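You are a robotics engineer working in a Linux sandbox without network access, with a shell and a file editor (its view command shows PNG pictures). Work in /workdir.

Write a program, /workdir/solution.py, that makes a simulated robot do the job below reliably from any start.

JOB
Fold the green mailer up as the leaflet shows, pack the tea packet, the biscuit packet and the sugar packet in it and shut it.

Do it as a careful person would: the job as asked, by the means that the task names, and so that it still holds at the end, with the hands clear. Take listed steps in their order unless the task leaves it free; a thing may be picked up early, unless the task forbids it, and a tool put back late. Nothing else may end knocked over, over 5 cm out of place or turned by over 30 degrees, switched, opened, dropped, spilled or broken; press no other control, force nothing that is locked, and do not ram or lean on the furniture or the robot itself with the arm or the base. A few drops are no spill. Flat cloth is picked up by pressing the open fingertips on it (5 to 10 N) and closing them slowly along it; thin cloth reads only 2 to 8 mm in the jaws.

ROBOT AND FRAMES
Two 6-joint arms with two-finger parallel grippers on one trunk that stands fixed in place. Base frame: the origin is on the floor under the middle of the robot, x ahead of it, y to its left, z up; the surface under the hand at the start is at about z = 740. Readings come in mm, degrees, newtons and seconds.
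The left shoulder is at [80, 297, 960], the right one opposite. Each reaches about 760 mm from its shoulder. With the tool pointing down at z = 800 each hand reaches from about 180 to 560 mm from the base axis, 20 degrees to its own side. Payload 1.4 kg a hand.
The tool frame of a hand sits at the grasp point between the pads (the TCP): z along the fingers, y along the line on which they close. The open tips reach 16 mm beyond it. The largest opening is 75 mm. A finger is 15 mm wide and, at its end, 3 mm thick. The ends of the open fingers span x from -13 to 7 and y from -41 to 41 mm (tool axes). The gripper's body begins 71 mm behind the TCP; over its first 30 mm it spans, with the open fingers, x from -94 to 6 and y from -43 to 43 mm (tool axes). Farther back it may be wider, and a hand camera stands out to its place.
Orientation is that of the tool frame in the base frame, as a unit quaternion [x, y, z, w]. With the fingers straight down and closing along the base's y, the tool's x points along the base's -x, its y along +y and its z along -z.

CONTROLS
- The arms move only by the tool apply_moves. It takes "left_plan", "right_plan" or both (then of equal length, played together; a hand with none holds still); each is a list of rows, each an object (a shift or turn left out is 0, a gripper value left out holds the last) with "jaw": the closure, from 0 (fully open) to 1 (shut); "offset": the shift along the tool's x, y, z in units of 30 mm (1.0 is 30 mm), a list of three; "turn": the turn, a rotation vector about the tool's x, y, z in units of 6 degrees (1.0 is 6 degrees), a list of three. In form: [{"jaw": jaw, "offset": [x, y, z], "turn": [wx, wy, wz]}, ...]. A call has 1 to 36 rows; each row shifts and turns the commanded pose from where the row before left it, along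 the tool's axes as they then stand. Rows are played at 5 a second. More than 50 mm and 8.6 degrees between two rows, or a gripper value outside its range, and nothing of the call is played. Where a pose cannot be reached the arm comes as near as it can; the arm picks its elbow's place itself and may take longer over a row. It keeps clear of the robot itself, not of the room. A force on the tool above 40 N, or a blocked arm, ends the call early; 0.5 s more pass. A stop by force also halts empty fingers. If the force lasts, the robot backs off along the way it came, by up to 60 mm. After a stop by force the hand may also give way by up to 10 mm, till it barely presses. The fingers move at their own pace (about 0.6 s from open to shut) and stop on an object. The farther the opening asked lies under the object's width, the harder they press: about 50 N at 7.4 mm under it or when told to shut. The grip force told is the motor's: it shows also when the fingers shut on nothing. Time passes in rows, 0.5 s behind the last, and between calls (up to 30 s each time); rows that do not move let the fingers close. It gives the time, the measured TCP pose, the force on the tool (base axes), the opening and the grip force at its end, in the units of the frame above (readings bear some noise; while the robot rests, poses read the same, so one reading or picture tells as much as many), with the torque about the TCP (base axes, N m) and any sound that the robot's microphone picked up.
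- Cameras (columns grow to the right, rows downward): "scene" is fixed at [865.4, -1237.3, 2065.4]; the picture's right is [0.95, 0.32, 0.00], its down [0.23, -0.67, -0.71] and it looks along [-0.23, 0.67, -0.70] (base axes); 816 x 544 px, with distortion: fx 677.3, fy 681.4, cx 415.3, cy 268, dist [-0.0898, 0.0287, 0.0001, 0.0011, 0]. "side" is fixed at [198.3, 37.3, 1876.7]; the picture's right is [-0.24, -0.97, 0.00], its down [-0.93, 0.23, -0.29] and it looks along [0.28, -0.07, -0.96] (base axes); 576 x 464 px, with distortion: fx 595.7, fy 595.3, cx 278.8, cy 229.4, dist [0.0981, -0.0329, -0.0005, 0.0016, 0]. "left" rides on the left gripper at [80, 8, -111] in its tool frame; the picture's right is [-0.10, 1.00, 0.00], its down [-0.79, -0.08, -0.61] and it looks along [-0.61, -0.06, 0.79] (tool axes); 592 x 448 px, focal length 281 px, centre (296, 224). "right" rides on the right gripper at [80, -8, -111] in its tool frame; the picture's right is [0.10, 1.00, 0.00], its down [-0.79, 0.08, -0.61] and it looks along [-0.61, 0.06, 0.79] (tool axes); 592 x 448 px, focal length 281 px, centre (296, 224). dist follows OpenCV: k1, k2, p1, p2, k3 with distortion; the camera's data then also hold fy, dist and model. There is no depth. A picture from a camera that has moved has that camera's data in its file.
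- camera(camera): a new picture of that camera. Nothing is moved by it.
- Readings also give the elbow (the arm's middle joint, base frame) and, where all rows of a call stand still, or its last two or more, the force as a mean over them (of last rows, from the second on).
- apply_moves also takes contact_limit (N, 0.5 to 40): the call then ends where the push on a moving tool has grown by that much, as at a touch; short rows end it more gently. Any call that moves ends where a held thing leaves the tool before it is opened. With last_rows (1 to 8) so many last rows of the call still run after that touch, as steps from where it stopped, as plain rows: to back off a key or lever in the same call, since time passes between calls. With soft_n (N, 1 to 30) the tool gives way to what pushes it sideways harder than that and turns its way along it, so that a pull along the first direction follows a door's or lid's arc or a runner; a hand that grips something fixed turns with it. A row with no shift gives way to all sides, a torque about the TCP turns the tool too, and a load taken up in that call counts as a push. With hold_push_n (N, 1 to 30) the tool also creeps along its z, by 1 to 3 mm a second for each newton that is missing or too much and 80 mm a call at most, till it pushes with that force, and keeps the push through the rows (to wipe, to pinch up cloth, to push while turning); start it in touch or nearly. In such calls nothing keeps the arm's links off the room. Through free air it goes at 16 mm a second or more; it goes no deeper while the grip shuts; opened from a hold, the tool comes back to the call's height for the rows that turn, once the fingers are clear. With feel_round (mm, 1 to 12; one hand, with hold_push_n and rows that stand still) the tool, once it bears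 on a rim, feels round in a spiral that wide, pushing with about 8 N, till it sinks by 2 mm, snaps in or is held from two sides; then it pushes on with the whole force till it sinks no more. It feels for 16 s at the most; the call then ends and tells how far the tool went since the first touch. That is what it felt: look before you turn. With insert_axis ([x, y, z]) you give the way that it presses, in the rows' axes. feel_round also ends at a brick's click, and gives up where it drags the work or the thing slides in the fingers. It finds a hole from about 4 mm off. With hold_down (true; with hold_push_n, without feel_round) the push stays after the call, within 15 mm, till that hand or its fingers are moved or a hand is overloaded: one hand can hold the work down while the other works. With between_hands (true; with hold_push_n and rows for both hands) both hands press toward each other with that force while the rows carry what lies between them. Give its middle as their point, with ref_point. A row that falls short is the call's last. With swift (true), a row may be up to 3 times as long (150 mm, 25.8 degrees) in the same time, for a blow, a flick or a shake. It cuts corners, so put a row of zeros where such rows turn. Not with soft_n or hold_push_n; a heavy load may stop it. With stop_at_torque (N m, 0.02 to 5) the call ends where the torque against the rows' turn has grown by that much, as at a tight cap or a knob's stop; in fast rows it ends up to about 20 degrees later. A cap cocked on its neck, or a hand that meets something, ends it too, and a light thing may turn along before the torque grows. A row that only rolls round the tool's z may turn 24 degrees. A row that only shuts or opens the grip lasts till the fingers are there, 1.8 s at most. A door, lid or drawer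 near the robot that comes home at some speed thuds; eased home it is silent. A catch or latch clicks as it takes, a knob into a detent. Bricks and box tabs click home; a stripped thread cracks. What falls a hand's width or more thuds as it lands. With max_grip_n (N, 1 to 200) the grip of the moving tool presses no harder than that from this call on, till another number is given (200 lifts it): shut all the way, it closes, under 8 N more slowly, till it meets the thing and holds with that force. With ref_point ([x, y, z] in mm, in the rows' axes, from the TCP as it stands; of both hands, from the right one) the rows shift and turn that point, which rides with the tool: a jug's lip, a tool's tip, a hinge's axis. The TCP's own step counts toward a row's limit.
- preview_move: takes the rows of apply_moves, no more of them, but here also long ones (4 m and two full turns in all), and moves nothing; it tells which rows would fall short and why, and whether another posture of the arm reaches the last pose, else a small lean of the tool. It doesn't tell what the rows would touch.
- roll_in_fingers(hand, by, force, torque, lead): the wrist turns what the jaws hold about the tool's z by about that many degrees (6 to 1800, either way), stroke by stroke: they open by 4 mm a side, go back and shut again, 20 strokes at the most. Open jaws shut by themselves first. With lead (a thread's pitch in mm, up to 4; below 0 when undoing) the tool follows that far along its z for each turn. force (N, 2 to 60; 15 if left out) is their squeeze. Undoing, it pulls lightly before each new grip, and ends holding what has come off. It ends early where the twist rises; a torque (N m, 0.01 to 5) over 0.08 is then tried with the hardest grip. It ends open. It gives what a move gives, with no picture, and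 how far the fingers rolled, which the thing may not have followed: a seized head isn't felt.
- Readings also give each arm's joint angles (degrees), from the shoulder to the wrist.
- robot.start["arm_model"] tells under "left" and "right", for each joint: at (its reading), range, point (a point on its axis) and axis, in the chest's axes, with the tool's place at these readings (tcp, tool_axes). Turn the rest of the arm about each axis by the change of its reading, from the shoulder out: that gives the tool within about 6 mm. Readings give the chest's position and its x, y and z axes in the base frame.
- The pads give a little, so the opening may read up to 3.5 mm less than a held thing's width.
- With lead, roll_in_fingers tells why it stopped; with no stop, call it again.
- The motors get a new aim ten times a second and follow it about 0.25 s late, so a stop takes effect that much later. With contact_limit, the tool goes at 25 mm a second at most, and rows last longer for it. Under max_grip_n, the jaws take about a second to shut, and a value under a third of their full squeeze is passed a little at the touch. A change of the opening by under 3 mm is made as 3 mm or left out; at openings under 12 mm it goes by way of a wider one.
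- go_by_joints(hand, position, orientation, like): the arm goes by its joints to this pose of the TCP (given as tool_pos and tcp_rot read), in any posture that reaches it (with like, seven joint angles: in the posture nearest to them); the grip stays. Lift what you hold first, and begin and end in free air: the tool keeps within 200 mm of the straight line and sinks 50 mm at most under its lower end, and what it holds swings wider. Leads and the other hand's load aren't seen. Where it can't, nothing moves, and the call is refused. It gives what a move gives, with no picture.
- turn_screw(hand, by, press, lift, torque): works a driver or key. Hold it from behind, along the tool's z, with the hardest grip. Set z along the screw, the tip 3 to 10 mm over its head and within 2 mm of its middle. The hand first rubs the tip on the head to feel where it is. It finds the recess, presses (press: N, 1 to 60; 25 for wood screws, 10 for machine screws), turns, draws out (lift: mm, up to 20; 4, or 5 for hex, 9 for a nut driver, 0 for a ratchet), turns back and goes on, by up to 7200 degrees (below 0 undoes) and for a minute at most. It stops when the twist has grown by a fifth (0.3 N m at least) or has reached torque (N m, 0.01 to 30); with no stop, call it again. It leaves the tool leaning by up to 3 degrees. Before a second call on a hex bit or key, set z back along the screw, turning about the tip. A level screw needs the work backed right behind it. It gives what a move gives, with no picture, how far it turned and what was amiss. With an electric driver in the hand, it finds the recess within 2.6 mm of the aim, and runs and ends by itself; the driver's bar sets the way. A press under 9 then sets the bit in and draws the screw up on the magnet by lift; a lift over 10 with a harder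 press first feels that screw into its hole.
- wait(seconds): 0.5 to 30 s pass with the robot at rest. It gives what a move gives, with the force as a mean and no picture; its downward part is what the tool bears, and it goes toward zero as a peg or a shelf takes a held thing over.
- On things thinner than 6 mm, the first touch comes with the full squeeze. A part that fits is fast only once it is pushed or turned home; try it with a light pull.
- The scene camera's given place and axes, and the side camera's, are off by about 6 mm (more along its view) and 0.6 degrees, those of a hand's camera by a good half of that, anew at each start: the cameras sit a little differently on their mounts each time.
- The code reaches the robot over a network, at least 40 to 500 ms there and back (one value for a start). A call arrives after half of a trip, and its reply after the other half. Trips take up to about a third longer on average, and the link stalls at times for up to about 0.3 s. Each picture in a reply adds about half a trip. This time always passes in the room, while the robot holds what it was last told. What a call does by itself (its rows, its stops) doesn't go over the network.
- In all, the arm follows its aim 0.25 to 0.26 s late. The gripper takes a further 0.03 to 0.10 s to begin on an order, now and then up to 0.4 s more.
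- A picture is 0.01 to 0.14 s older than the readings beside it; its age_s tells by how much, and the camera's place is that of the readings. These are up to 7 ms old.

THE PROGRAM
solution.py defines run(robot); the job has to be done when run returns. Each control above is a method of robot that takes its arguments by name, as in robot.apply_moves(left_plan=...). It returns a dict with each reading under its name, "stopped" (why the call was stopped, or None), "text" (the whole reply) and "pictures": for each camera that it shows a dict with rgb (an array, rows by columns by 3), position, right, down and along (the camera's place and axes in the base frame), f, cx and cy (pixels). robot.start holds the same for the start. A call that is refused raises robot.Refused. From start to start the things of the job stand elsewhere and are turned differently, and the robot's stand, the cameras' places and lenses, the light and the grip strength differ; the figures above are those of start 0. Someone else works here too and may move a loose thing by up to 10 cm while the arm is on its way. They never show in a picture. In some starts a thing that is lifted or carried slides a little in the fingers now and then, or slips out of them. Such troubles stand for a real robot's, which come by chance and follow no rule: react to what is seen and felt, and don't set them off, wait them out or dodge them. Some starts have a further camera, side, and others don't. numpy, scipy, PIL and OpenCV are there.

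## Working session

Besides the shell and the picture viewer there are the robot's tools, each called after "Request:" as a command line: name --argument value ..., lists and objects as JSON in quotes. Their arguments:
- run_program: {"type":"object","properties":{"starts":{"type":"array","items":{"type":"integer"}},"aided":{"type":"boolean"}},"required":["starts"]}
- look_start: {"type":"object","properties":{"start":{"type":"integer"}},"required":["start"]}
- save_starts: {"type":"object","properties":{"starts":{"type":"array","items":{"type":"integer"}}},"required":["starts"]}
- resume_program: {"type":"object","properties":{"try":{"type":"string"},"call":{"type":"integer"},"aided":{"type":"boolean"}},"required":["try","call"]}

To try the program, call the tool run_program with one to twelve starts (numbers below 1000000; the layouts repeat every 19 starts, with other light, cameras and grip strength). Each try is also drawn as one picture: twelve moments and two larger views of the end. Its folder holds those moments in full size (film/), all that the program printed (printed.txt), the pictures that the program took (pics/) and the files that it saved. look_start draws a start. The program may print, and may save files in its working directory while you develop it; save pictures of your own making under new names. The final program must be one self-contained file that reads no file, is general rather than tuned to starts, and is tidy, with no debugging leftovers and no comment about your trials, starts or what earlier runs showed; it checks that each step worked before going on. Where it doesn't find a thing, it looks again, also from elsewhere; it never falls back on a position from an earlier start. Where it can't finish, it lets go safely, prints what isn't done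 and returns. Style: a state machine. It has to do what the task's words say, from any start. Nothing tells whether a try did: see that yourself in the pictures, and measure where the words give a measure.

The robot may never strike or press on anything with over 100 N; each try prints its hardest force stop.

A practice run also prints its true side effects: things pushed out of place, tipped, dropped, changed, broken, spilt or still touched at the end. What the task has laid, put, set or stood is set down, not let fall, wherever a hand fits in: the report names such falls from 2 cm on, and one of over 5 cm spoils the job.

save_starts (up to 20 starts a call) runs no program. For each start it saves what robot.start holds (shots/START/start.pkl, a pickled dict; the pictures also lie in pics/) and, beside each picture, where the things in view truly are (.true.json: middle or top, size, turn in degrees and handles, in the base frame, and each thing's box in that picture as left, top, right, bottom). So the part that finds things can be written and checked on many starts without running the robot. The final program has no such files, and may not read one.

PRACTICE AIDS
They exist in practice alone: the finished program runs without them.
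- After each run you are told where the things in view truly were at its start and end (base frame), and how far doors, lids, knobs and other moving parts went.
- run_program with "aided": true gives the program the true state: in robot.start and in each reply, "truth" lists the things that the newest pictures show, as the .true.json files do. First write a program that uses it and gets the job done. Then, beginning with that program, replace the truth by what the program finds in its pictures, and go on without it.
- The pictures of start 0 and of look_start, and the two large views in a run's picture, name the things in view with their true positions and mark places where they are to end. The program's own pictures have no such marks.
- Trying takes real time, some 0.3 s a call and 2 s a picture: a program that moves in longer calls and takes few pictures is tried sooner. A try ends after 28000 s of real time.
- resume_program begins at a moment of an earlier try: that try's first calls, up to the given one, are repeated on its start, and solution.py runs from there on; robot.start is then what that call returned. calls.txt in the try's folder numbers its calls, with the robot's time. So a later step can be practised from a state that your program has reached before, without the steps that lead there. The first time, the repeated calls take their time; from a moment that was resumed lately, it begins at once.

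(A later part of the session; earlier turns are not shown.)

```bash
cd /workdir; cat src/e_folding.py
```

```text
# ---------------------------------------------------------------- folding

def on(panel, xyz, angles):
    """A point of a panel and the panel's axes, in the mailer's frame."""
    frame = fold(angles)[panel]
    return frame.to_room(xyz), frame.axes


def against(box, hand, panel, xy, angles, attitude, force, opening=0, finger=0, gap=0):
    """The aim at which the fingers push on a panel's outer face."""
    point, axes = on(panel, (*xy, 0), angles)
    inward = axes[:, 2]
    point = point - inward * (clearance(attitude, opening, finger, inward) + gap)
    return box.aim(hand, point, attitude, opening, force * inward, finger)


def in_room(box, hand, *attitude):
    """An attitude that is given for a mailer standing square to the robot, in this mailer's frame."""
    return rz(SIDE[hand] * (box.yaw + 90)) @ tool(*attitude)


def press(job, hand, xy, attitude, force, above=40, nearer=0):
    """Holds the card down with the shut fingertips, which come from above and from nearer to the front."""
    def at(height, push=0, nearer=0):
        return job.box.aim(hand, (xy[0], xy[1] - nearer, CARD + clearance(attitude) + height), attitude, 0, -push * UP)

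    job.fly({hand: at(above, 0, nearer)})
    job.go(hand, [at(20, 0, nearer)] * (above > 40) + [at(6), at(-2)], step=15)
    job.go(hand, at(0, force))


def touched(job, hand, finger=0):
    """Where a fingertip is, in the mailer's frame."""
    arm = job.arm[hand]
    return job.box.tip_of(hand, arm.here(arm.goal.force), finger)


def drag_blank(job, middle, turn, force=10):
    """Slides and turns the flat blank under the fingertips of both hands."""
    start = job.box.to_room([0, 40, 0])

    def at(hand, share, z, push=0):
        spin = turn * (share - 0.5)
        return Frame(start + (middle - start) * share, ROOM.axes).aim(
            hand, (105 * cs(spin), -105 * SIDE[hand] * sn(spin), z + 2), (30, -50, -45), 0, -push * UP)

    def stroke(hand):
        aims = [at(hand, share, CARD, force) for share in np.linspace(0, 1, 9)]
        return aims[:1] + [b._replace(force=b.force + 0.6 * force * (b.p - a.p) / max(norm(b.p - a.p), 1.2))
                           for a, b in zip(aims, aims[1:])]

    job.fly({hand: at(hand, 0, 60) for hand in HANDS})
    job.move({hand: [at(hand, 0, 10), at(hand, 0, 1)] for hand in HANDS}, step=12)
    job.move({hand: stroke(hand) for hand in HANDS}, step=12, hold=1)
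    for hand in HANDS:
        job.settle(hand, 6)
    job.tracker.box = Frame(middle - rz(job.box.yaw + turn) @ [0, 40, 0], rz(job.box.yaw + turn))


def pry_ear(job, radius=54, push=12):
    """Lifts the right front ear by pushing on its cut edge, so that a finger can get under the blank."""
    box, attitude, opening, y = job.box, (10, 0, -90), 40, -92
    holder, z = in_room(box, L, 20, -20, -20), clearance(attitude, opening, -1)

    def at(x, z, force=NONE):
        return box.aim(R, (x, y, z), attitude, opening, force, -1)

    job.fly({L: box.aim(L, (55, y, 60), holder), R: at(156, 60)})
    press(job, L, (55, y), holder, 22)
    job.go(R, [at(156, 30), at(156, z + 6), at(156, z - 3)], step=12)
    job.go(R, at(156, z, -3 * UP))
    z, hold = touched(job, R, -1)[2], job.goal(L)
    job.go(R, at(144, z, (-2, 0, -3)), step=5)
    job.move({R: at(144, z, (-push, 0, -3)), L: hold._replace(force=hold.force + box.axes @ [0.4 * push, 0, 0])})
    crease, angle, lift = touched(job, R, -1)[0] - radius, 0, 1.0
    for _ in range(10):
        turn = ry(-angle - 12)
        job.go(R, at(crease + radius * turn[0, 0], z + radius * turn[2, 0], turn @ [-push, 0, lift]), step=5)
        tip = touched(job, R, -1)
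        reached = np.degrees(np.arctan2(tip[2] - z, tip[0] - crease))
        angle, lift = max(angle, reached), lift + 0.8 * (reached < angle + 6)
        if angle > 55:
            break
    job.move({R: [raised(job.goal(R), 0), at(crease + radius + 5, radius + 20)], L: hold})


FORK, FORK_OPENING = (62, -70, -90), 60


def fork_under_ear(job, x):
    """Slides the right hand's lower finger under the raised ear and on under the front wall."""
    def at(x, y, z, force=NONE):
        return job.box.aim(R, (x, y, z), FORK, FORK_OPENING, force, -1)

    z = clearance(FORK, FORK_OPENING, -1)
    job.fly({R: at(140, -142, 60)})
    job.go(R, at(140, -140, z + 8), step=35)
    job.go(R, at(140, -138, z - 3, -2 * UP), step=6)
    z = touched(job, R, -1)[2] + 2
    job.go(R, at(140, -138, z))
    job.go(R, at(132, -106, z), step=6)
    job.go(R, at(x, -108, z + 1, (-3, 0, 0)), step=8)


def break_back_crease(job):
    """Swings the floor up about the back crease while the back wall is held down, then sets the floor down again."""
    box = job.box

    def swung(point, angle):
        return rx(-angle) @ (np.array(point) - [0, 59, 1.5]) + [0, 59, 1.5]

    def lift(angle, force, y=-100, x=100):
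        inward = rx(-angle)[:, 2]
        point = swung((x, y, 0), angle) - inward * clearance(FORK, FORK_OPENING, -1, inward)
        return box.aim(R, point, FORK, FORK_OPENING, force * inward, -1)

    def straddle(angle, opening, y):
        attitude = np.array(FORK) + min(angle / 55, 1) * np.array([-17, -5, 0])
        point = swung((70, y, 1.5), angle)
        return box.aim(R, (*point[:2], max(point[2], clearance(attitude, opening) + 8)), attitude, opening)

    press(job, L, (30, 104), (50, 45, -60), 15)
    fork_under_ear(job, 100)
    job.go(R, [lift(5, 1, -107), lift(15, 2, -103), lift(25, 2.5)] +
           [lift(angle, 2.7) for angle in (40, 55, 70, 85, 100, 110, 117)], step=14)
    job.wait(8)
    job.go(R, [lift(105, 1)] + [lift(angle, 0) for angle in (90, 75, 60, 48)], step=15)
    job.go(R, [lift(48, 0, x=70), straddle(56, 60, -95)], step=12)
    job.go(R, straddle(56, 25, -95), hold=2)
    job.go(L, [raised(job.goal(L), 0), box.aim(L, (120, 130, 50), (50, 40, -60)),
               box.aim(L, (230, 130, 100), (45, 20, -70))])
    job.go(R, [straddle(angle, 25, -100) for angle in (45, 30, 15, 5)], step=12)
    job.go(R, [straddle(5, 25, -145), box.aim(R, (75, -145, 65), (48, -75, -90), 25)])


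def bend_back_wall(job):
    """Bends the back wall far over the floor, so that it springs back to about upright."""
    box, holder, start = job.box, (51, -87, -90), job.angle('back') - 8
    pusher = in_room(box, L, 58, 1, -138)

    def at(angle, force, x=55):
        attitude = in_room(box, L, np.interp(angle, (90, 150), (58, 48)), 1, -138)
        aim = against(box, L, 'lid', (x, 143), {'back': angle, 'lid': min(0, (142 - angle) * 1.8)}, attitude, 0)
        return aim._replace(force=box.axes @ rx(angle)[:, 2] * force)

    job.fly({R: box.aim(R, (20, -70, 70), holder), L: box.aim(L, (195, 150, 80), in_room(box, L, 55, -8, -125))})
    press(job, R, (0, -31), holder, 13, above=25)
    job.go(L, [box.aim(L, (130, 142, 66), pusher), at(start - 3, 0, 75), at(start, 0)], step=15)
    for angles in ((55, 70, 85, 100, 115), (130, 140), (150, 158), (164, 170)):
        job.go(L, [at(angle, np.interp(angle, (45, 130, 142, 170), (0, 5.5, 6, 10))) for angle in angles if angle > start],
               step=10)
    job.wait(15)
    job.go(L, [at(*way) for way in ((155, 6), (140, 3.5), (120, 1.5), (100, 0), (80, 0))], step=15)
    job.go(L, [box.aim(L, (175, 115, 95), pusher), box.aim(L, (225, 50, 110), (35, 0, -60))])


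def break_front_crease(job):
    box = job.box

    def at(angle, force, y=-108):
        return against(box, R, 'front', (90, y), {'front': angle}, FORK, force, FORK_OPENING, -1)

    press(job, L, (15, 0), (25, -10, 10), 19)
    fork_under_ear(job, 92)
    job.go(R, [at(angle, min(5, angle / 4)) for angle in (10, 20, 30, 45, 60, 75, 88)], step=10)
    job.go(R, [at(angle, 0) for angle in (70, 50, 30)] + [at(25, 0, -160)], step=15)


def bend_front_wall(job):
    """Bends the front wall far over the floor, so that it springs back to about upright."""
    box, attitude, start = job.box, (55, -75, -90), job.angle('front') - 6

    def at(angle, force=None, y=-119):
        force = np.clip((angle - 38) / 10.5, 0, 7.5) + max(0, angle - 146) / 5 if force is None else force
        return against(box, R, 'front', (15, y), {'front': angle}, attitude, force)

    outside = against(box, R, 'front', (30, -150), {'front': min(start, 28)}, attitude, 0)
    job.fly({R: raised(outside, 70)})
    press(job, L, (15, 24), (35, -12, 0), 14, nearer=22)
    job.go(R, [outside, at(start, 0)], step=15)
    job.sweep(R, [[at(angle) for angle in angles if angle > start]
                  for angles in ((32, 45, 60, 75, 90), (105, 120), (132, 146), (152,)) if angles[-1] > start])
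    job.wait(25)
    job.sweep(R, [[at(*way) for way in ((130, 3), (110, 1), (90, 0), (72, 0))]], step=15)


def on_front_wall(job, hand, x, height, tilt):
    """Gives a function for aims at which the fingers straddle the front wall."""
    def at(box=job.box, opening=0, lift=0, down=0, angle=job.angle('front')):
        point = on('front', (x, -59 - height, 1.5), {'front': angle})[0]
        return box.aim(hand, point + lift * UP, tool(tilt, 0, 0), opening, -down * UP)

    return at


def take_wall(job, hand, at, force, opening=40):
    """Straddles a wall from above and grips it."""
    job.fly({hand: at(opening=opening, lift=75)})
    job.settle(hand, 3)
    job.go(hand, at(opening=opening), step=15, hold=1)
    if job.miss(hand)[2] > 12 or job.grip(hand, 0, force) < 1:
        raise Halt('the fingers missed the wall')


def let_go(job, hand, opening=34):
    job.go(hand, raised(job.goal(hand), 0))
    job.grip(hand, opening)
    job.rise(hand, 95)


def slide_box(job, place):
    """Slides the mailer by its front wall."""
    box, at = job.box, on_front_wall(job, R, 35, 47, 0)
    job.make_room(R)
    take_wall(job, R, at, 20, 44)
    turn = wrap(place.yaw - box.yaw)
    job.go(R, [at(Frame(box.origin + (place.origin - box.origin) * share, rz(turn * share) @ box.axes))
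               for share in np.linspace(0, 1, 7)[1:]], step=10, turn=4, hold=2)
    job.tracker.box = place
    let_go(job, R, 30)


EAR_ATTITUDES = {'front': np.array([(0, 45, -45, -120), (30, 45, -30, -120), (60, 45, -15, -120)]),
                 'back': np.array([(0, 48, -12, -85), (30, 50, -12, -90), (60, 55, -15, -90), (90, 60, -30, -90),
                                   (120, 65, -30, -90)])}


def look_up(table, key):
    return np.array([np.interp(key, table[:, 0], column) for column in table.T[1:]])


def bend_ear(job, hand, wall, start, top=135):
    """Bends an ear well past square with the shut fingertips, while the other hand holds the floor down."""
    box, table, along = job.box, EAR_ATTITUDES[wall], -1 if wall == 'front' else 1

    def at(angle, force, gap=0, x=131):
        angles = {wall: np.interp(angle, (10, 75), (job.angle(wall), 93)), f'right {wall} ear': angle}
        aim = against(box, hand, f'right {wall} ear', (x, 81 * along), angles, look_up(table, angle), force, gap=gap)
        return aim._replace(force=aim.force - force * np.interp(angle, (70, 130), (0, 0.9)) * UP)

    outside = at(min(start, 40), 0, 10, 165)
    job.fly({hand: outside})
    job.settle(hand, 3)
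    job.go(hand, at(min(start, 40), 0, 10))
    job.settle(hand)
    job.sweep(hand, [[at(angle, 0.3 + angle / 42) for angle in angles if angle >= min(start, 40)]
                     for angles in ((0, 15, 30, 45), (60, 75, 90), (105, 120, top))], step=10)
    job.wait(5)
    job.sweep(hand, [[at(120, 1.5), at(105, 0.5), at(85, 0), at(65, 0), at(65, 0, 20)]], step=15)
    job.go(hand, box.aim(hand, (165, 25 * along, 95), look_up(table, 70)), step=30)
    job.tracker.angles[f'{hand} {wall} ear'] = 80


# Outer wall's angle, bend of rim and inner wall together, hand's tilt, opening, push, and distance from the rim.
SIDE_WAY = np.array([(20, 8, 55, 0, 1, 45), (28, 12, 55, 30, 1.2, 45), (38, 15, 55, 64, 1.2, 45),
                     (52, 18, 52, 64, 1.2, 45), (66, 22, 45, 64, 1.5, 45), (80, 28, 38, 64, 2, 45),
                     (90, 40, 30, 64, 3.2, 45), (90, 52, 25, 64, 3, 45), (90, 68, 20, 64, 3, 38),
                     (90, 85, 16, 64, 3, 32), (90, 105, 14, 64, 3, 35), (90, 120, 10, 64, 3, 40),
                     (90, 135, 5, 64, 3, 47), (90, 150, 0, 56, 3, 52)])


def side_angles(hand, outer, bend, rim_share=0.5):
    return {f'{hand} outer': outer, f'{hand} rim': bend * rim_share, f'{hand} inner': bend * (1 - rim_share)}


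def side_aim(box, hand, outer, bend, tilt, opening, push, distance, gap=0):
    """The aim at which the upper finger pushes the inner wall up, over and down into the box."""
    aim = against(box, hand, 'right inner', (173 + distance, 6), side_angles(R, outer, bend),
                  leaning(tilt, np.interp(outer, (20, 60), (18, 34))), push, opening, 1, gap)
    if bend <= 60:
        return aim._replace(force=aim.force - 0.4 * push * UP)
    force = -np.interp(bend, (60, 105, 135, 178), (2.5, 2, 3, 4)), 0, -np.interp(bend, (60, 90, 135, 178), (2, 4, 4.5, 3))
    return aim._replace(force=box.aim(hand, NONE, (0, 0, 0), force=force).force)


def hold_for_side(job, holder, first):
    """Grips the front wall, or the holder's own side wall once that is built. Gives the function for its aims."""
    def on_side(box=job.box, opening=0, lift=0, down=0, angle=None):
        return box.aim(holder, (90, -5, 42 + lift), leaning(0, 22), opening, -down * UP)

    at = on_front_wall(job, holder, 45, 42, 36) if first else on_side
    take_wall(job, holder, at, 40, 44 if first else 40)
    return at


def raise_side(job, hand, first):
    """Tips the mailer, gets the fingers under the flat side wall and bends that up against the ears."""
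    box, holder, attitude = job.box, OTHER[hand], leaning(55, 18)
    job.fly({hand: box.aim(hand, (285, 6, 90), attitude)})
    hold = hold_for_side(job, holder, first)

    def tipped(share):
        flip = -SIDE[holder]
        turn, corner = rx(-5 * share * first) @ ry(flip * (10 if first else 12) * share), np.array([93 * flip, 59, 0])
        return hold(Frame(box.to_room(corner - turn @ corner), box.axes @ turn), angle=89)

    job.go(holder, [tipped(0), tipped(0.5), tipped(1)], step=10, turn=3)
    job.go(hand, [box.aim(hand, (x, 6, z), attitude) for x, z in ((280, 28), (255, 25), (212, 25))], step=15)
    job.go(holder, [tipped(0.5), tipped(0), hold(down=16 if first else 8, angle=89)], step=10, turn=3)
    rising = [side_aim(box, hand, *way) for way in SIDE_WAY[:6]]
    job.sweep(hand, [rising[:3], rising[3:]], step=7)
    job.sweep(hand, [[side_aim(box, hand, 90, 28, 34, 64, 2.5, 45)]])
    job.wait(5)
    job.sweep(hand, [[raised(aim, 0) for aim in rising[:1:-1]] + [side_aim(box, hand, 38, 15, 55, 64, 0, 90, 10)]])
    let_go(job, holder, 36)


def right_back_wall(job, hand, force=10):
    """Brings the back wall upright by pressing on its ear and drawing that forward."""
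    box = job.box

    def at(y, z, force=NONE):
        return box.aim(hand, (72, y, z), (60, -5, -8), 60, force)

    job.fly({hand: at(2, 100)})
    job.go(hand, at(8, 86), step=12)
    job.settle(hand)
    job.go(hand, [at(8, 70), at(8, 70, -force * UP)], step=8)
    job.go(hand, at(-5, 68, (0, -2, -force)), step=3, hold=2)
    job.go(hand, [at(-5, 69), at(-5, 92)])


def roll_side(job, hand, first, outer):
    """Rolls the inner wall over the ears and down, and squeezes and presses it till its tabs click."""
    box, holder = job.box, OTHER[hand]
    ways = SIDE_WAY[2:][SIDE_WAY[2:, 0] >= min(outer - 12, 80)]
    job.fly({hand: side_aim(box, hand, 38, 15, 55, 64, 0, 110, -30)})
    hold = hold_for_side(job, holder, first)
    job.go(holder, hold(down=16 if first else 8, angle=88))
    job.go(hand, [side_aim(box, hand, 38, 15, 55, 64, 0, 90, 15), side_aim(box, hand, *ways[0, :4], 0, 45, 15)], step=20)
    aims = [side_aim(box, hand, *way) for way in ways]
    job.sweep(hand, [aims[:-8], aims[-8:-6]], step=7)
    job.sweep(hand, [aims[-6:-4], aims[-4:-2], aims[-2:]], step=7, share=0.5)
    job.go(hand, [box.aim(hand, (90, 8, z), leaning(0, 34), opening, (-2, 0, -4)) for z, opening in ((28, 44), (25, 30))],
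           step=4, hold=2)
    job.go(holder, raised(job.goal(holder), 0))
    job.grip(holder, 36)
    job.clicks = 0
    job.grip(hand, 0, 30)
    job.rise(holder, 95)
    job.make_room(hand)
    seat_side(job, hand)


def seat_side(job, hand):
    """With the fingers loosely round a side wall, presses on its rim with the palm."""
    def at(force, y=0):
        return job.box.aim(hand, (90, 8 + y, 21), leaning(0, 34), 0, (0, 0.1 * force, -force))

    job.grip(hand, 0, 4)
    for force in (22, 28, 31, 33, 33, 35):
        job.go(hand, [at(force), at(force, 2), at(force, -2), at(force)], hold=2)
        if job.clicks >= 2 and force >= 28:
            break
    job.grip(hand, 30)
    job.go(hand, at(0)._replace(w=30))
    job.rise(hand, 95)


# The wing's angle, the hand's tilt, the opening and the push.
WING_WAY = ((0, 58, 0, 0.5), (10, 58, 0, 2), (24, 58, 0, 3.6), (42, 60, 0, 3.4), (60, 62, 0, 3), (77, 64, 40, 2.8),
            (93, 66, 68, 2.6), (108, 68, 68, 2.6), (124, 70, 62, 2.4), (138, 70, 48, 2))


def bend_wing(job, hand, start, top=162):
    """Pushes a wing round, then pinches it against the lid, so that it springs back to just past square."""
    box, holder, lid, back = job.box, OTHER[hand], job.angle('lid'), job.angle('back')

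    def at(angle, tilt, opening, push, gap=0, x=None):
        angles = {'back': np.interp(angle, (0, 10), (back, 90.5)), 'right wing': angle,
                  'lid': np.interp(angle, (0, 24, 45, 60, 95, 140), (lid, max(9, lid + 7), 8, 6, 2, -2))}
        xy = x or np.interp(angle, (24, 60), (134, 129)), np.interp(angle, (24, 60), (189, 196))
        return against(box, hand, 'right wing', xy, angles, (tilt, 0, 0), push, opening, 1, gap)

    def pinch(x, angle):
        gap = (82 - x) * sn(angle) / -cs(angle)
        return box.aim(hand, on('lid', (x, 196, 1.5 + gap / 2), {'back': 90, 'lid': -2})[0], (70, 0, 0), 3 + gap)

    job.fly({hand: box.aim(hand, (200, 70, 170), (50, 0, 0))})
    hold = on_front_wall(job, holder, 40, 50, 38)
    take_wall(job, holder, hold, 50, 32)
    job.go(holder, hold(down=14))
    job.go(hand, [at(0, 58, 0, 0, 14, 175), at(0, 58, 0, 0, 14)])
    job.settle(hand, 3)
    job.sweep(hand, [[at(*way) for way in WING_WAY[i:j]] for i, j in ((0, 3), (3, 4), (4, 5), (5, 7), (7, 10))], step=9)
    job.go(hand, [pinch(44, 142), pinch(41, 150), pinch(40, top)], step=3, hold=3)
    job.wait(3)
    job.go(hand, [pinch(41, 148), at(135, 70, 52, 0.8), at(120, 70, 66, 0.3), at(100, 68, 68, 0), at(85, 66, 68, 0),
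                  at(85, 66, 68, 0, 50)], step=12)
    let_go(job, holder, 32)


def bend_tuck(job, start, top=94):
    """Grips the tuck from the side and turns it about its crease."""
    box, lid, back, tilt = job.box, job.angle('lid'), job.angle('back'), 60

    def at(angle, lid, opening=0, distance=38, out=0, push=0, shear=0):
        angles = {'back': back, 'lid': lid, 'tuck': angle}
        point = on('tuck', (50 + out * sn(tilt), 246.5 + distance + out * cs(tilt), 1.5), angles)[0]
        return box.aim(R, point, rx(max(5, back + lid + angle - 90)) @ tool(tilt, 0, 0), opening,
                       rx(back + lid) @ [0, -push, -shear])

    job.make_room(R)
    job.fly({R: at(start, lid, 50, 20, 55)})
    job.settle(R, 3)
    job.go(R, at(start, lid, 50), step=15, hold=1)
    job.go(R, at(start, lid + 4, 20))
    if job.grip(R, 0, 40) < 1:
        raise Halt('the fingers missed the tuck')
    job.go(R, [at(angle, np.interp(angle, (0, 24, 50, 94), (lid + 5, 10, 4, -9)), push=5,
                  shear=np.interp(angle, (0, 24, 88), (0, 0.5, 0.8)))
               for angle in (3, 9, 16, 24, 36, 48, 60, 72, 83, top) if angle > start], step=10, turn=4)
    job.wait(20)
    job.go(R, [at(*angles, push=2) for angles in ((80, -5), (66, -3), (54, -2))])
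    job.grip(R, 30)
    job.go(R, at(54, -2, 30, out=60), step=20)


def shut_lid(job, tuck, lid, x=10):
    """Folds the tuck in with one finger, lowers the lid with the other till the tuck has entered, and presses it shut."""
    box, back = job.box, 90.5

    def on_tuck(lid, angle, lean, opening, force, gap=0):
        attitude = rx(lean) @ tool(np.interp(angle, (55, 100), (54, 45)), 0, 0)
        aim = against(box, R, 'tuck', (x, 292.5), {'back': back, 'lid': lid, 'tuck': angle}, attitude, 0, opening, 1, gap)
        return aim._replace(force=-force * UP)

    def on_lid(lid, opening=None, lean=None, push=None):
        angles = {'back': back, 'lid': lid, 'tuck': 111}
        point, axes = on('lid', (x, 214.5, 0), angles)
        span = point - on('tuck', (x, 292.5, 0), angles)[0]
        attitude = (rx(lean or np.degrees(np.arctan2(span[2], span[1]))) @ tool(np.interp(lid, (8, 40), (45, 38)), 0, 0))
        opening = opening or norm(span) + 2
        force = axes @ [0, -np.interp(lid, (25, 45, 65), (4.5, 2.5, 1)), np.interp(lid, (8, 22, 35), (0.5, 2, 1.3))]
        return box.aim(R, point - axes[:, 2] * clearance(attitude, opening, -1, axes[:, 2]), attitude, opening,
                       force if push is None else -push * UP, -1)

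    job.make_room(R)
    above = on_tuck(lid, tuck, 8, 72, 0, 20)
    job.fly({R: above._replace(p=above.p + box.axes @ [110, 0, 0])})
    job.go(R, above, step=30, max_grip_n=10)
    job.settle(R, 3)
    job.go(R, on_tuck(lid, tuck, 8, 72, 0))
    job.go(R, [on_tuck(lid + 5, tuck + 4, 6, 72, 1), on_tuck(lid + 10, tuck + 12, 3, 72, 2)], step=6)
    job.go(R, [on_tuck(lid + 12, 76, 0, 72, 2.6), on_tuck(lid + 10, 88, -4, 66, 3)], step=6)
    job.go(R, on_tuck(lid + 8, 100, -8, 57, 3.2), step=6)
    job.go(R, on_lid(lid + 8), step=5, hold=2)
    for angles in ((16, 24), (32, 40), (48, 56), (65,)):
        job.go(R, [on_lid(angle) for angle in angles], step=7, turn=4)
    job.go(R, [on_lid(67, 50, 32, 1.5), on_lid(70, 60, 15, 2)], step=6)
    job.go(R, [on_lid(angle, 70, 12, push) for angle, push in ((76, 2), (83, 3), (90, 4), (90, 10))], step=6)
    job.wait(30)
    job.rise(R, 150)
```

```bash
cd /workdir; cat src/f_machine.py; cat src/d_packets.py
```

```text
# ---------------------------------------------------------------- the states
# Each state checks what the last look showed, does one step if that is still needed, and names the next state.

TURNING_POINT = np.array([440, 60, TABLE])
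PRYING_PLACE, BUILDING_PLACE = on_table(415, 50, -47), on_table(400, 10, -90)


def survey(job):
    job.attempt('find the flat mailer', 3)
    views = [view for pose in SURVEY for view in job.views_from(pose)]
    for hand in HANDS:
        job.tracker.sight_fingertips([view for view in views if view.hand == hand])
    if not job.tracker.find_blank(views):
        return survey
    job.tracker.refine(views, (30, 22, 16, 12, 8, 6, 4, 3), {})
    if job.tracker.confirmed < 0.6:
        return survey
    job.calibrate(views)
    note_packets(job, views, PACKETS)
    return clear_table


def clear_table(job):
    """Parks the packets beside the working area, the outermost first."""
    lost = [name for name in PACKETS if name not in job.packets]
    if lost:
        seek_packets(job, lost)
    astray = [name for name, packet in job.packets.items() if not parked(name, packet)]
    if not astray:
        job.expect()
        return place_blank
    name = max(astray, key=lambda name: abs(job.packets[name].centre[1]))
    job.attempt(f'put the {name} packet aside', 6)
    park(job, name)
    return clear_table


def place_blank(job):
    """Brings the blank to where the hands can best get under its front, turning it clear of the leaflet."""
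    middle, turn = job.box.to_room([0, 40, 0]), wrap(PRYING_PLACE.yaw - job.box.yaw)
    target = PRYING_PLACE.to_room([0, 40, 0])
    if norm(target - middle) < 12 and abs(turn) < 6:
        return calibrate
    job.attempt('move the blank into place', 12)
    job.expect()
    if abs(turn) > 60:
        target = TURNING_POINT
    if norm(target - middle) > 80:
        target, turn = middle + (target - middle) * min(1, 150 / norm(target - middle)), 0
    drag_blank(job, target, np.clip(turn, -60, 60))
    return place_blank


def calibrate(job):
    job.calibrate([view for pose in CALIBRATION for view in job.views_from(pose)])
    return back_wall


def ear_as_handle(job):
    """Whether the right front ear stands up; if it does not, pries it up."""
    if job.angle('right front ear') > 17:
        return True
    job.attempt('lift a corner of the blank', 6)
    job.expect({'right front ear': 30}, either('right front ear', 0, 80))
    pry_ear(job)
    return False


def back_wall(job):
    back = job.angle('back')
    if back > 80:
        return front_wall
    if back > 35:
        job.attempt('stand the back wall up', 3)
        job.expect({'back': 86}, either('back', 30, 110), either('lid', -30, 30))
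        bend_back_wall(job)
    elif ear_as_handle(job):
        job.attempt('break the back crease', 3)
        job.expect({'back': 52}, either('back', 0, 90), either('right front ear', 0, 60), either('front', 0, 40))
        break_back_crease(job)
    return back_wall


def front_wall(job):
    front = job.angle('front')
    if front > 80:
        return square_up
    ears = [either(f'{hand} front ear', -48, 60) for hand in HANDS]
    if front > 22:
        job.attempt('stand the front wall up', 3)
        job.expect({'front': 87, 'left front ear': -20, 'right front ear': -20}, either('front', 20, 110), *ears)
        bend_front_wall(job)
    elif ear_as_handle(job):
        job.attempt('break the front crease', 3)
        job.expect({'front': 35}, either('front', 0, 80), ears[1])
        break_front_crease(job)
    return front_wall


def out_of_place(job, shift, turn):
    """Whether the mailer stands too far from its building place; if so, slides it there."""
    if norm(job.box.origin - BUILDING_PLACE.origin) < shift and abs(wrap(job.box.yaw - BUILDING_PLACE.yaw)) < turn:
        return False
    job.attempt('slide the mailer into place', 8)
    job.expect(None, either('back', 60, 100), either('front', 60, 100))
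    slide_box(job, BUILDING_PLACE)
    return True


def square_up(job):
    return square_up if out_of_place(job, 10, 5) else ears


def ears(job):
    for hand in (R, L):
        starts = {wall: job.angle(f'{hand} {wall} ear') for wall in ('front', 'back')}
        todo = [wall for wall, angle in starts.items() if angle < 62]
        if todo and not out_of_place(job, 16, 8):
            job.attempt(f'fold the {hand} ears in', 3)
            job.expect({f'{hand} {wall} ear': 80 for wall in todo}, either('back', 60, 100), either('front', 60, 100),
                       *[either(f'{hand} {wall} ear', -40, 130) for wall in starts])
            job.fly({hand: job.box.aim(hand, (170, -80, 130), EAR_ATTITUDES['front'][0, 1:])})
            press(job, OTHER[hand], (20, 20), rx(17) @ tool(20, 0, 0), 20, above=90)
            for wall in todo:
                bend_ear(job, hand, wall, starts[wall])
        if todo:
            return ears
    return side_walls


def side_choices(hand):
    bends = [(10, 0.5), (40, 0.8), (70, 0.8), (100, 0.8), (100, 0.5), (140, 0.6), (180, 0.5)]
    return [side_angles(hand, outer, *bend) for outer in range(0, 97, 6) for bend in bends if outer > 30 or bend[0] < 50]


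def side_built(job, hand):
    return job.angle(f'{hand} outer') > 83 and job.angle(f'{hand} rim') + job.angle(f'{hand} inner') > 165


def side_walls(job):
    for hand in (L, R):
        if side_built(job, hand):
            continue
        if out_of_place(job, 20, 8):
            return side_walls
        first, outer = not side_built(job, OTHER[hand]), job.angle(f'{hand} outer')
        if outer < 28:
            job.attempt(f'raise the {hand} side wall', 3)
            job.expect(side_angles(hand, 50, 12), side_choices(hand), either('back', 60, 100))
            raise_side(job, hand, first)
        elif first and job.angle('back') < 84 and job.tries.get('right the back wall', 0) < 2:
            job.attempt('right the back wall', 2)
            job.expect(None, either('back', 60, 100))
            right_back_wall(job, OTHER[hand])
        else:
            job.attempt(f'lock the {hand} side wall', 3)
            job.expect({**side_angles(hand, 90, 180), f'{hand} front ear': 89, f'{hand} back ear': 89},
                       side_choices(hand), either('back', 60, 100))
            roll_side(job, hand, first, outer)
        return side_walls
    return fill_box


def fill_box(job):
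    todo = [name for name in PACKETS if name not in job.packed]
    if not todo:
        job.expect()
        return wings
    job.attempt(f'pack the {todo[0]} packet', 6)
    if todo[0] not in job.packets:
        seek_packets(job, todo[:1])
    ways = grasps(todo[0], job.packets[todo[0]])
    if ways:
        pack(job, todo[0], ways[0])
    else:
        park(job, todo[0])
    return fill_box


def wings(job):
    for hand in (R, L):
        start = job.angle(f'{hand} wing')
        if start > 88:
            continue
        if not out_of_place(job, 14, 6):
            job.attempt(f'fold the {hand} wing in', 3)
            job.expect({f'{hand} wing': 95}, either('lid', -24, 30), either(f'{hand} wing', -10, 130))
            bend_wing(job, hand, start)
        return wings
    return tuck


def tuck(job):
    start = job.angle('tuck')
    if start > 42:
        return lid
    if not out_of_place(job, 14, 6):
        job.attempt('fold the tuck', 3)
        job.expect({'tuck': 52}, either('lid', -24, 30), either('tuck', 0, 110))
        bend_tuck(job, start)
    return tuck


def lid(job):
    if job.angle('lid') + job.angle('back') > 175:
        return None
    job.attempt('shut the lid', 3)
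    start = job.angle('tuck'), job.angle('lid') + job.angle('back') - 90.5
    job.expect({'lid': 90, 'tuck': 88, 'back': 90}, [{'lid': a, 'tuck': b} for a in range(-4, 97, 5) for b in (55, 70, 88)])
    shut_lid(job, *start)
    return lid


def back_off(job):
    """Takes the force off, opens the fingers a little and draws both hands out along the fingers."""
    job.regain(HANDS)
    job.move({hand: job.goal(hand)._replace(w=min(75, job.arm[hand].w + 25)) for hand in HANDS}, hold=3)
    job.move({hand: drawn_back(job.goal(hand), 60) for hand in HANDS})


def advance(job, state):
    """Runs one state and the look that it asks for. Gives the next state."""
    try:
        if job.choices is not None:
            job.look()
        return state(job)
    except (Halt, job.robot.Refused) as reason:
        print(f'{state.__name__}: {reason}')
        job.attempt('go on without stops', 12)
        back_off(job)
        return state


def run(robot):
    job, state = Job(robot), survey
    try:
        while state:
            state = advance(job, state)
    except (GiveUp, Halt, robot.Refused) as reason:
        print(f'Not done: {reason}. The job stopped at the state {state.__name__}.')


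# ---------------------------------------------------------------- handling packets

GRASP_TILT = 27
Grasp = namedtuple('Grasp', 'hand yaw tilt lean room merit')


def leaning(tilt, back):
    """Tool axes that close along X, with the hand leaning back toward the robot and out to its own side."""
    return rx(back) @ tool(tilt, 0, -90)


def ease(hand, aims):
    """The least room that these aims leave: degrees to a joint's limit, or mm to the table or the robot's trunk."""
    centres, radii = np.vstack([aim.p + BODY_BALLS[:, :3] @ aim.R.T for aim in aims]), np.tile(BODY_BALLS[:, 3], len(aims))
    gaps = np.minimum(centres[:, 2] - TABLE, from_trunk(centres))
    return min(min(inverse(hand, aim.p, aim.R)[1] for aim in aims), (gaps - radii).min() - 8)


def grasp_at(name, centre, yaw, tilt, lean):
    """The aim that straddles a packet across its width."""
    axes, opening = rz(yaw) @ rx(lean) @ ry(tilt) @ np.diag([1.0, -1, -1]), min(75, PACKETS[name][1] + 22)
    tip = np.array([*centre[:2], centre[2] - PACKETS[name][2] / 2 + 2 + clearance(axes, opening)])
    return Aim(tip - axes @ TIP, axes, opening, NONE)


def grasp_room(hand, aim):
    return ease(hand, [aim, raised(aim, 28), drawn_back(raised(aim, 10), 85)])


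def grasps(name, packet, tilts=(GRASP_TILT,), leans=(0,)):
    """The grasps that are within easy reach, the easiest first."""
    options = []
    for hand in HANDS:
        for style in corners((packet.yaw, packet.yaw + 180), tilts, leans):
            room = grasp_room(hand, grasp_at(name, packet.centre, *style))
            merit = min(room, 15) - 0.1 * abs(style[1]) - 0.6 * abs(style[2]) + 0.02 * SIDE[hand] * packet.centre[1]
            if room > 3:
                options.append(Grasp(hand, *style, room, merit))
    return sorted(options, key=lambda grasp: -grasp.merit)


def note_packets(job, views, names):
    """Notes where these packets lie on the table, each from the nearest camera that shows it."""
    for name in names:
        job.packets.pop(name, None)
        found = [(norm(packet.centre - view.eye) * (1 + packet.misfit), packet) for view in views
                 for packet in [find_packet(view, name)] if packet]
        if found:
            job.packets[name] = min(found, key=lambda pair: pair[0])[1]


def seek_packets(job, names):
    """Looks over the table for these packets, from one place after another."""
    for pose in SURVEY + CALIBRATION[:1]:
        note_packets(job, job.views_from(pose), names)
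        names = [name for name in names if name not in job.packets]
        if not names:
            return
    note_packets(job, [job.view(camera) for camera in job.robot.start['pictures'] if camera not in HANDS], names)
    if any(name not in job.packets for name in names):
        raise GiveUp(f'cannot find the {names[0]} packet')


def pick(job, name, grasp):
    """Takes a packet after a look from just above it. Gives its grasp, or None if the packet was not there."""
    hand, known = grasp.hand, job.packets[name]
    above = drawn_back(raised(grasp_at(name, known.centre, *grasp[1:4]), 10), 85)
    job.fly({hand: above, OTHER[hand]: ROOM.aim(OTHER[hand], *REST)}, hold=2)
    note_packets(job, [job.view(hand)], [name])
    packet = job.packets.get(name)
    if not packet or norm(packet.centre - known.centre) > 20 or abs(wrap(packet.yaw - known.yaw, 180)) > 12:
        return None
    del job.packets[name]
    grasp = grasp._replace(yaw=grasp.yaw + wrap(packet.yaw - grasp.yaw, 180))
    aim = grasp_at(name, packet.centre, *grasp[1:4])
    job.go(hand, [drawn_back(raised(aim, 25), 10), raised(aim, 25)])
    job.settle(hand)
    job.go(hand, aim, step=10, hold=1)
    if job.miss(hand)[2] < 8 and abs(job.grip(hand, 0, 20) - PACKETS[name][1]) < 6:
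        return grasp
    job.grip(hand, 75)
    job.rise(hand, 50)
    return None


def hook(job, name, spot):
    """Draws a packet that is too far away for a grasp toward a spot, with the shut fingertips behind it."""
    packet = job.packets.pop(name)
    hand = L if packet.centre[1] > 0 else R
    pull = spot - packet.centre
    way = pull / norm(pull)
    behind = packet.centre - way * (28 - ((packet_corners(name, NONE, packet.yaw)) @ way).min())
    out = behind - shoulder(hand)
    options = []
    for tilt, roll in corners((15, 30, 42), (0, -45, 45, -90, 90), (0,))[:, :2]:
        axes = tool(tilt, np.degrees(np.arctan2(-out[1], -out[0])), roll)
        start = Aim(np.array([*behind[:2], TABLE + 5 + clearance(axes)]) - axes @ TIP, axes, 0, NONE)
        aims = [raised(start, 60), start, start._replace(p=start.p + way * min(norm(pull) + 25, 130))]
        options.append((min(ease(hand, aims), 10) - 0.05 * tilt, aims))
    above, start, end = max(options, key=lambda option: option[0])[1]
    job.fly({hand: above})
    job.go(hand, [start, end], step=12)
    job.go(hand, [end._replace(p=end.p - 15 * way), raised(end._replace(p=end.p - 15 * way), 60)])


def parked(name, packet):
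    """Whether a packet lies out of the way of the folding, and can be taken for packing."""
    x, y = packet.centre[:2]
    return (y > 425 or y < -385) and x > 300 and any(grasp.room > 6 for grasp in grasps(name, packet))


def parking_spots(job, name):
    """The freest spots beside the working area, each with its merit."""
    here = job.packets[name].centre
    others = [packet.centre[:2] for other, packet in job.packets.items() if other != name]
    mailer = Shape(job.box, job.tracker.angles)
    spots = corners(range(390, 520, 30), (450, 490, 530) if here[1] > 0 else (-410, -450), (here[2],))

    def merit(spot):
        gap = min([mailer.distance(spot[None])[0] + 30] + [norm((spot[:2] - other) * [0.85, 1]) for other in others])
        return min(gap, 100) - 0.03 * norm(spot - here) - 0.05 * abs(spot[1])

    return sorted(((merit(spot), spot) for spot in spots), key=lambda pair: -pair[0])[:4]


def park(job, name):
    """Carries a packet low over the table to a free spot, and lays it about lengthwise away from the robot."""
    packet, spots, options = job.packets[name], parking_spots(job, name), []
    for grasp in grasps(name, packet, range(-40, 41, 10), (0, -8, 8))[:24]:
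        start = raised(grasp_at(name, packet.centre, *grasp[1:4]), 26)
        for merit, spot in spots:
            for yaw in (0, 180, 30, -30, 150, 210, 60, -60, 120, 240):
                end = grasp_at(name, spot, yaw, grasp.tilt, grasp.lean)
                if grasp_room(grasp.hand, end) > 4 and ease(grasp.hand, between(start, raised(end, 26), 999, 30)) > 4:
                    options.append((merit + 0.3 * grasp.merit - 0.1 * abs(wrap(yaw, 180)), grasp, end))
    if not options:
        return hook(job, name, spots[0][1])
    grasp, end = max(options, key=lambda option: option[0])[1:]
    if not pick(job, name, grasp):
        return None
    hand, held = grasp.hand, end._replace(w=0)
    job.go(hand, [raised(job.goal(hand), 26), raised(held, 26), raised(held, 10), held], step=30, turn=8, again=0)
    job.grip(hand, end.w)
    job.go(hand, [raised(end, 25), drawn_back(raised(end, 10), 85)], step=40, hold=2)
    return note_packets(job, [job.view(hand)], [name])


def pack(job, name, grasp):
    """Lays a packet on the middle of the floor, or on the packets that are there."""
    if not pick(job, name, grasp):
        return
    hand = grasp.hand
    box, level = job.box, CARD + sum(PACKETS[other][2] for other in job.packed)
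    attitude, opening = leaning(0, GRASP_TILT), PACKETS[name][1] + 10

    def at(x, y, z, opening=0):
        return box.aim(hand, (x, y, z + 2 + clearance(attitude)), attitude, opening)

    job.move({hand: [raised(job.goal(hand), 20), at(300, 0, 30), at(190, -10, 92), at(60, -5, 92), at(0, 3, 90)]},
             step=30, turn=8, again=0)
    job.settle(hand)
    job.view(hand)
    job.move({hand: [at(0, 3, level + 12), at(0, 3, level - 1)]}, step=9, hold=1, again=0)
    job.grip(hand, opening)
    job.go(hand, [at(0, 0, 100, opening), at(0, -25, 140, opening)], step=30, hold=2)
    job.view(hand)
    job.packed.append(name)
```

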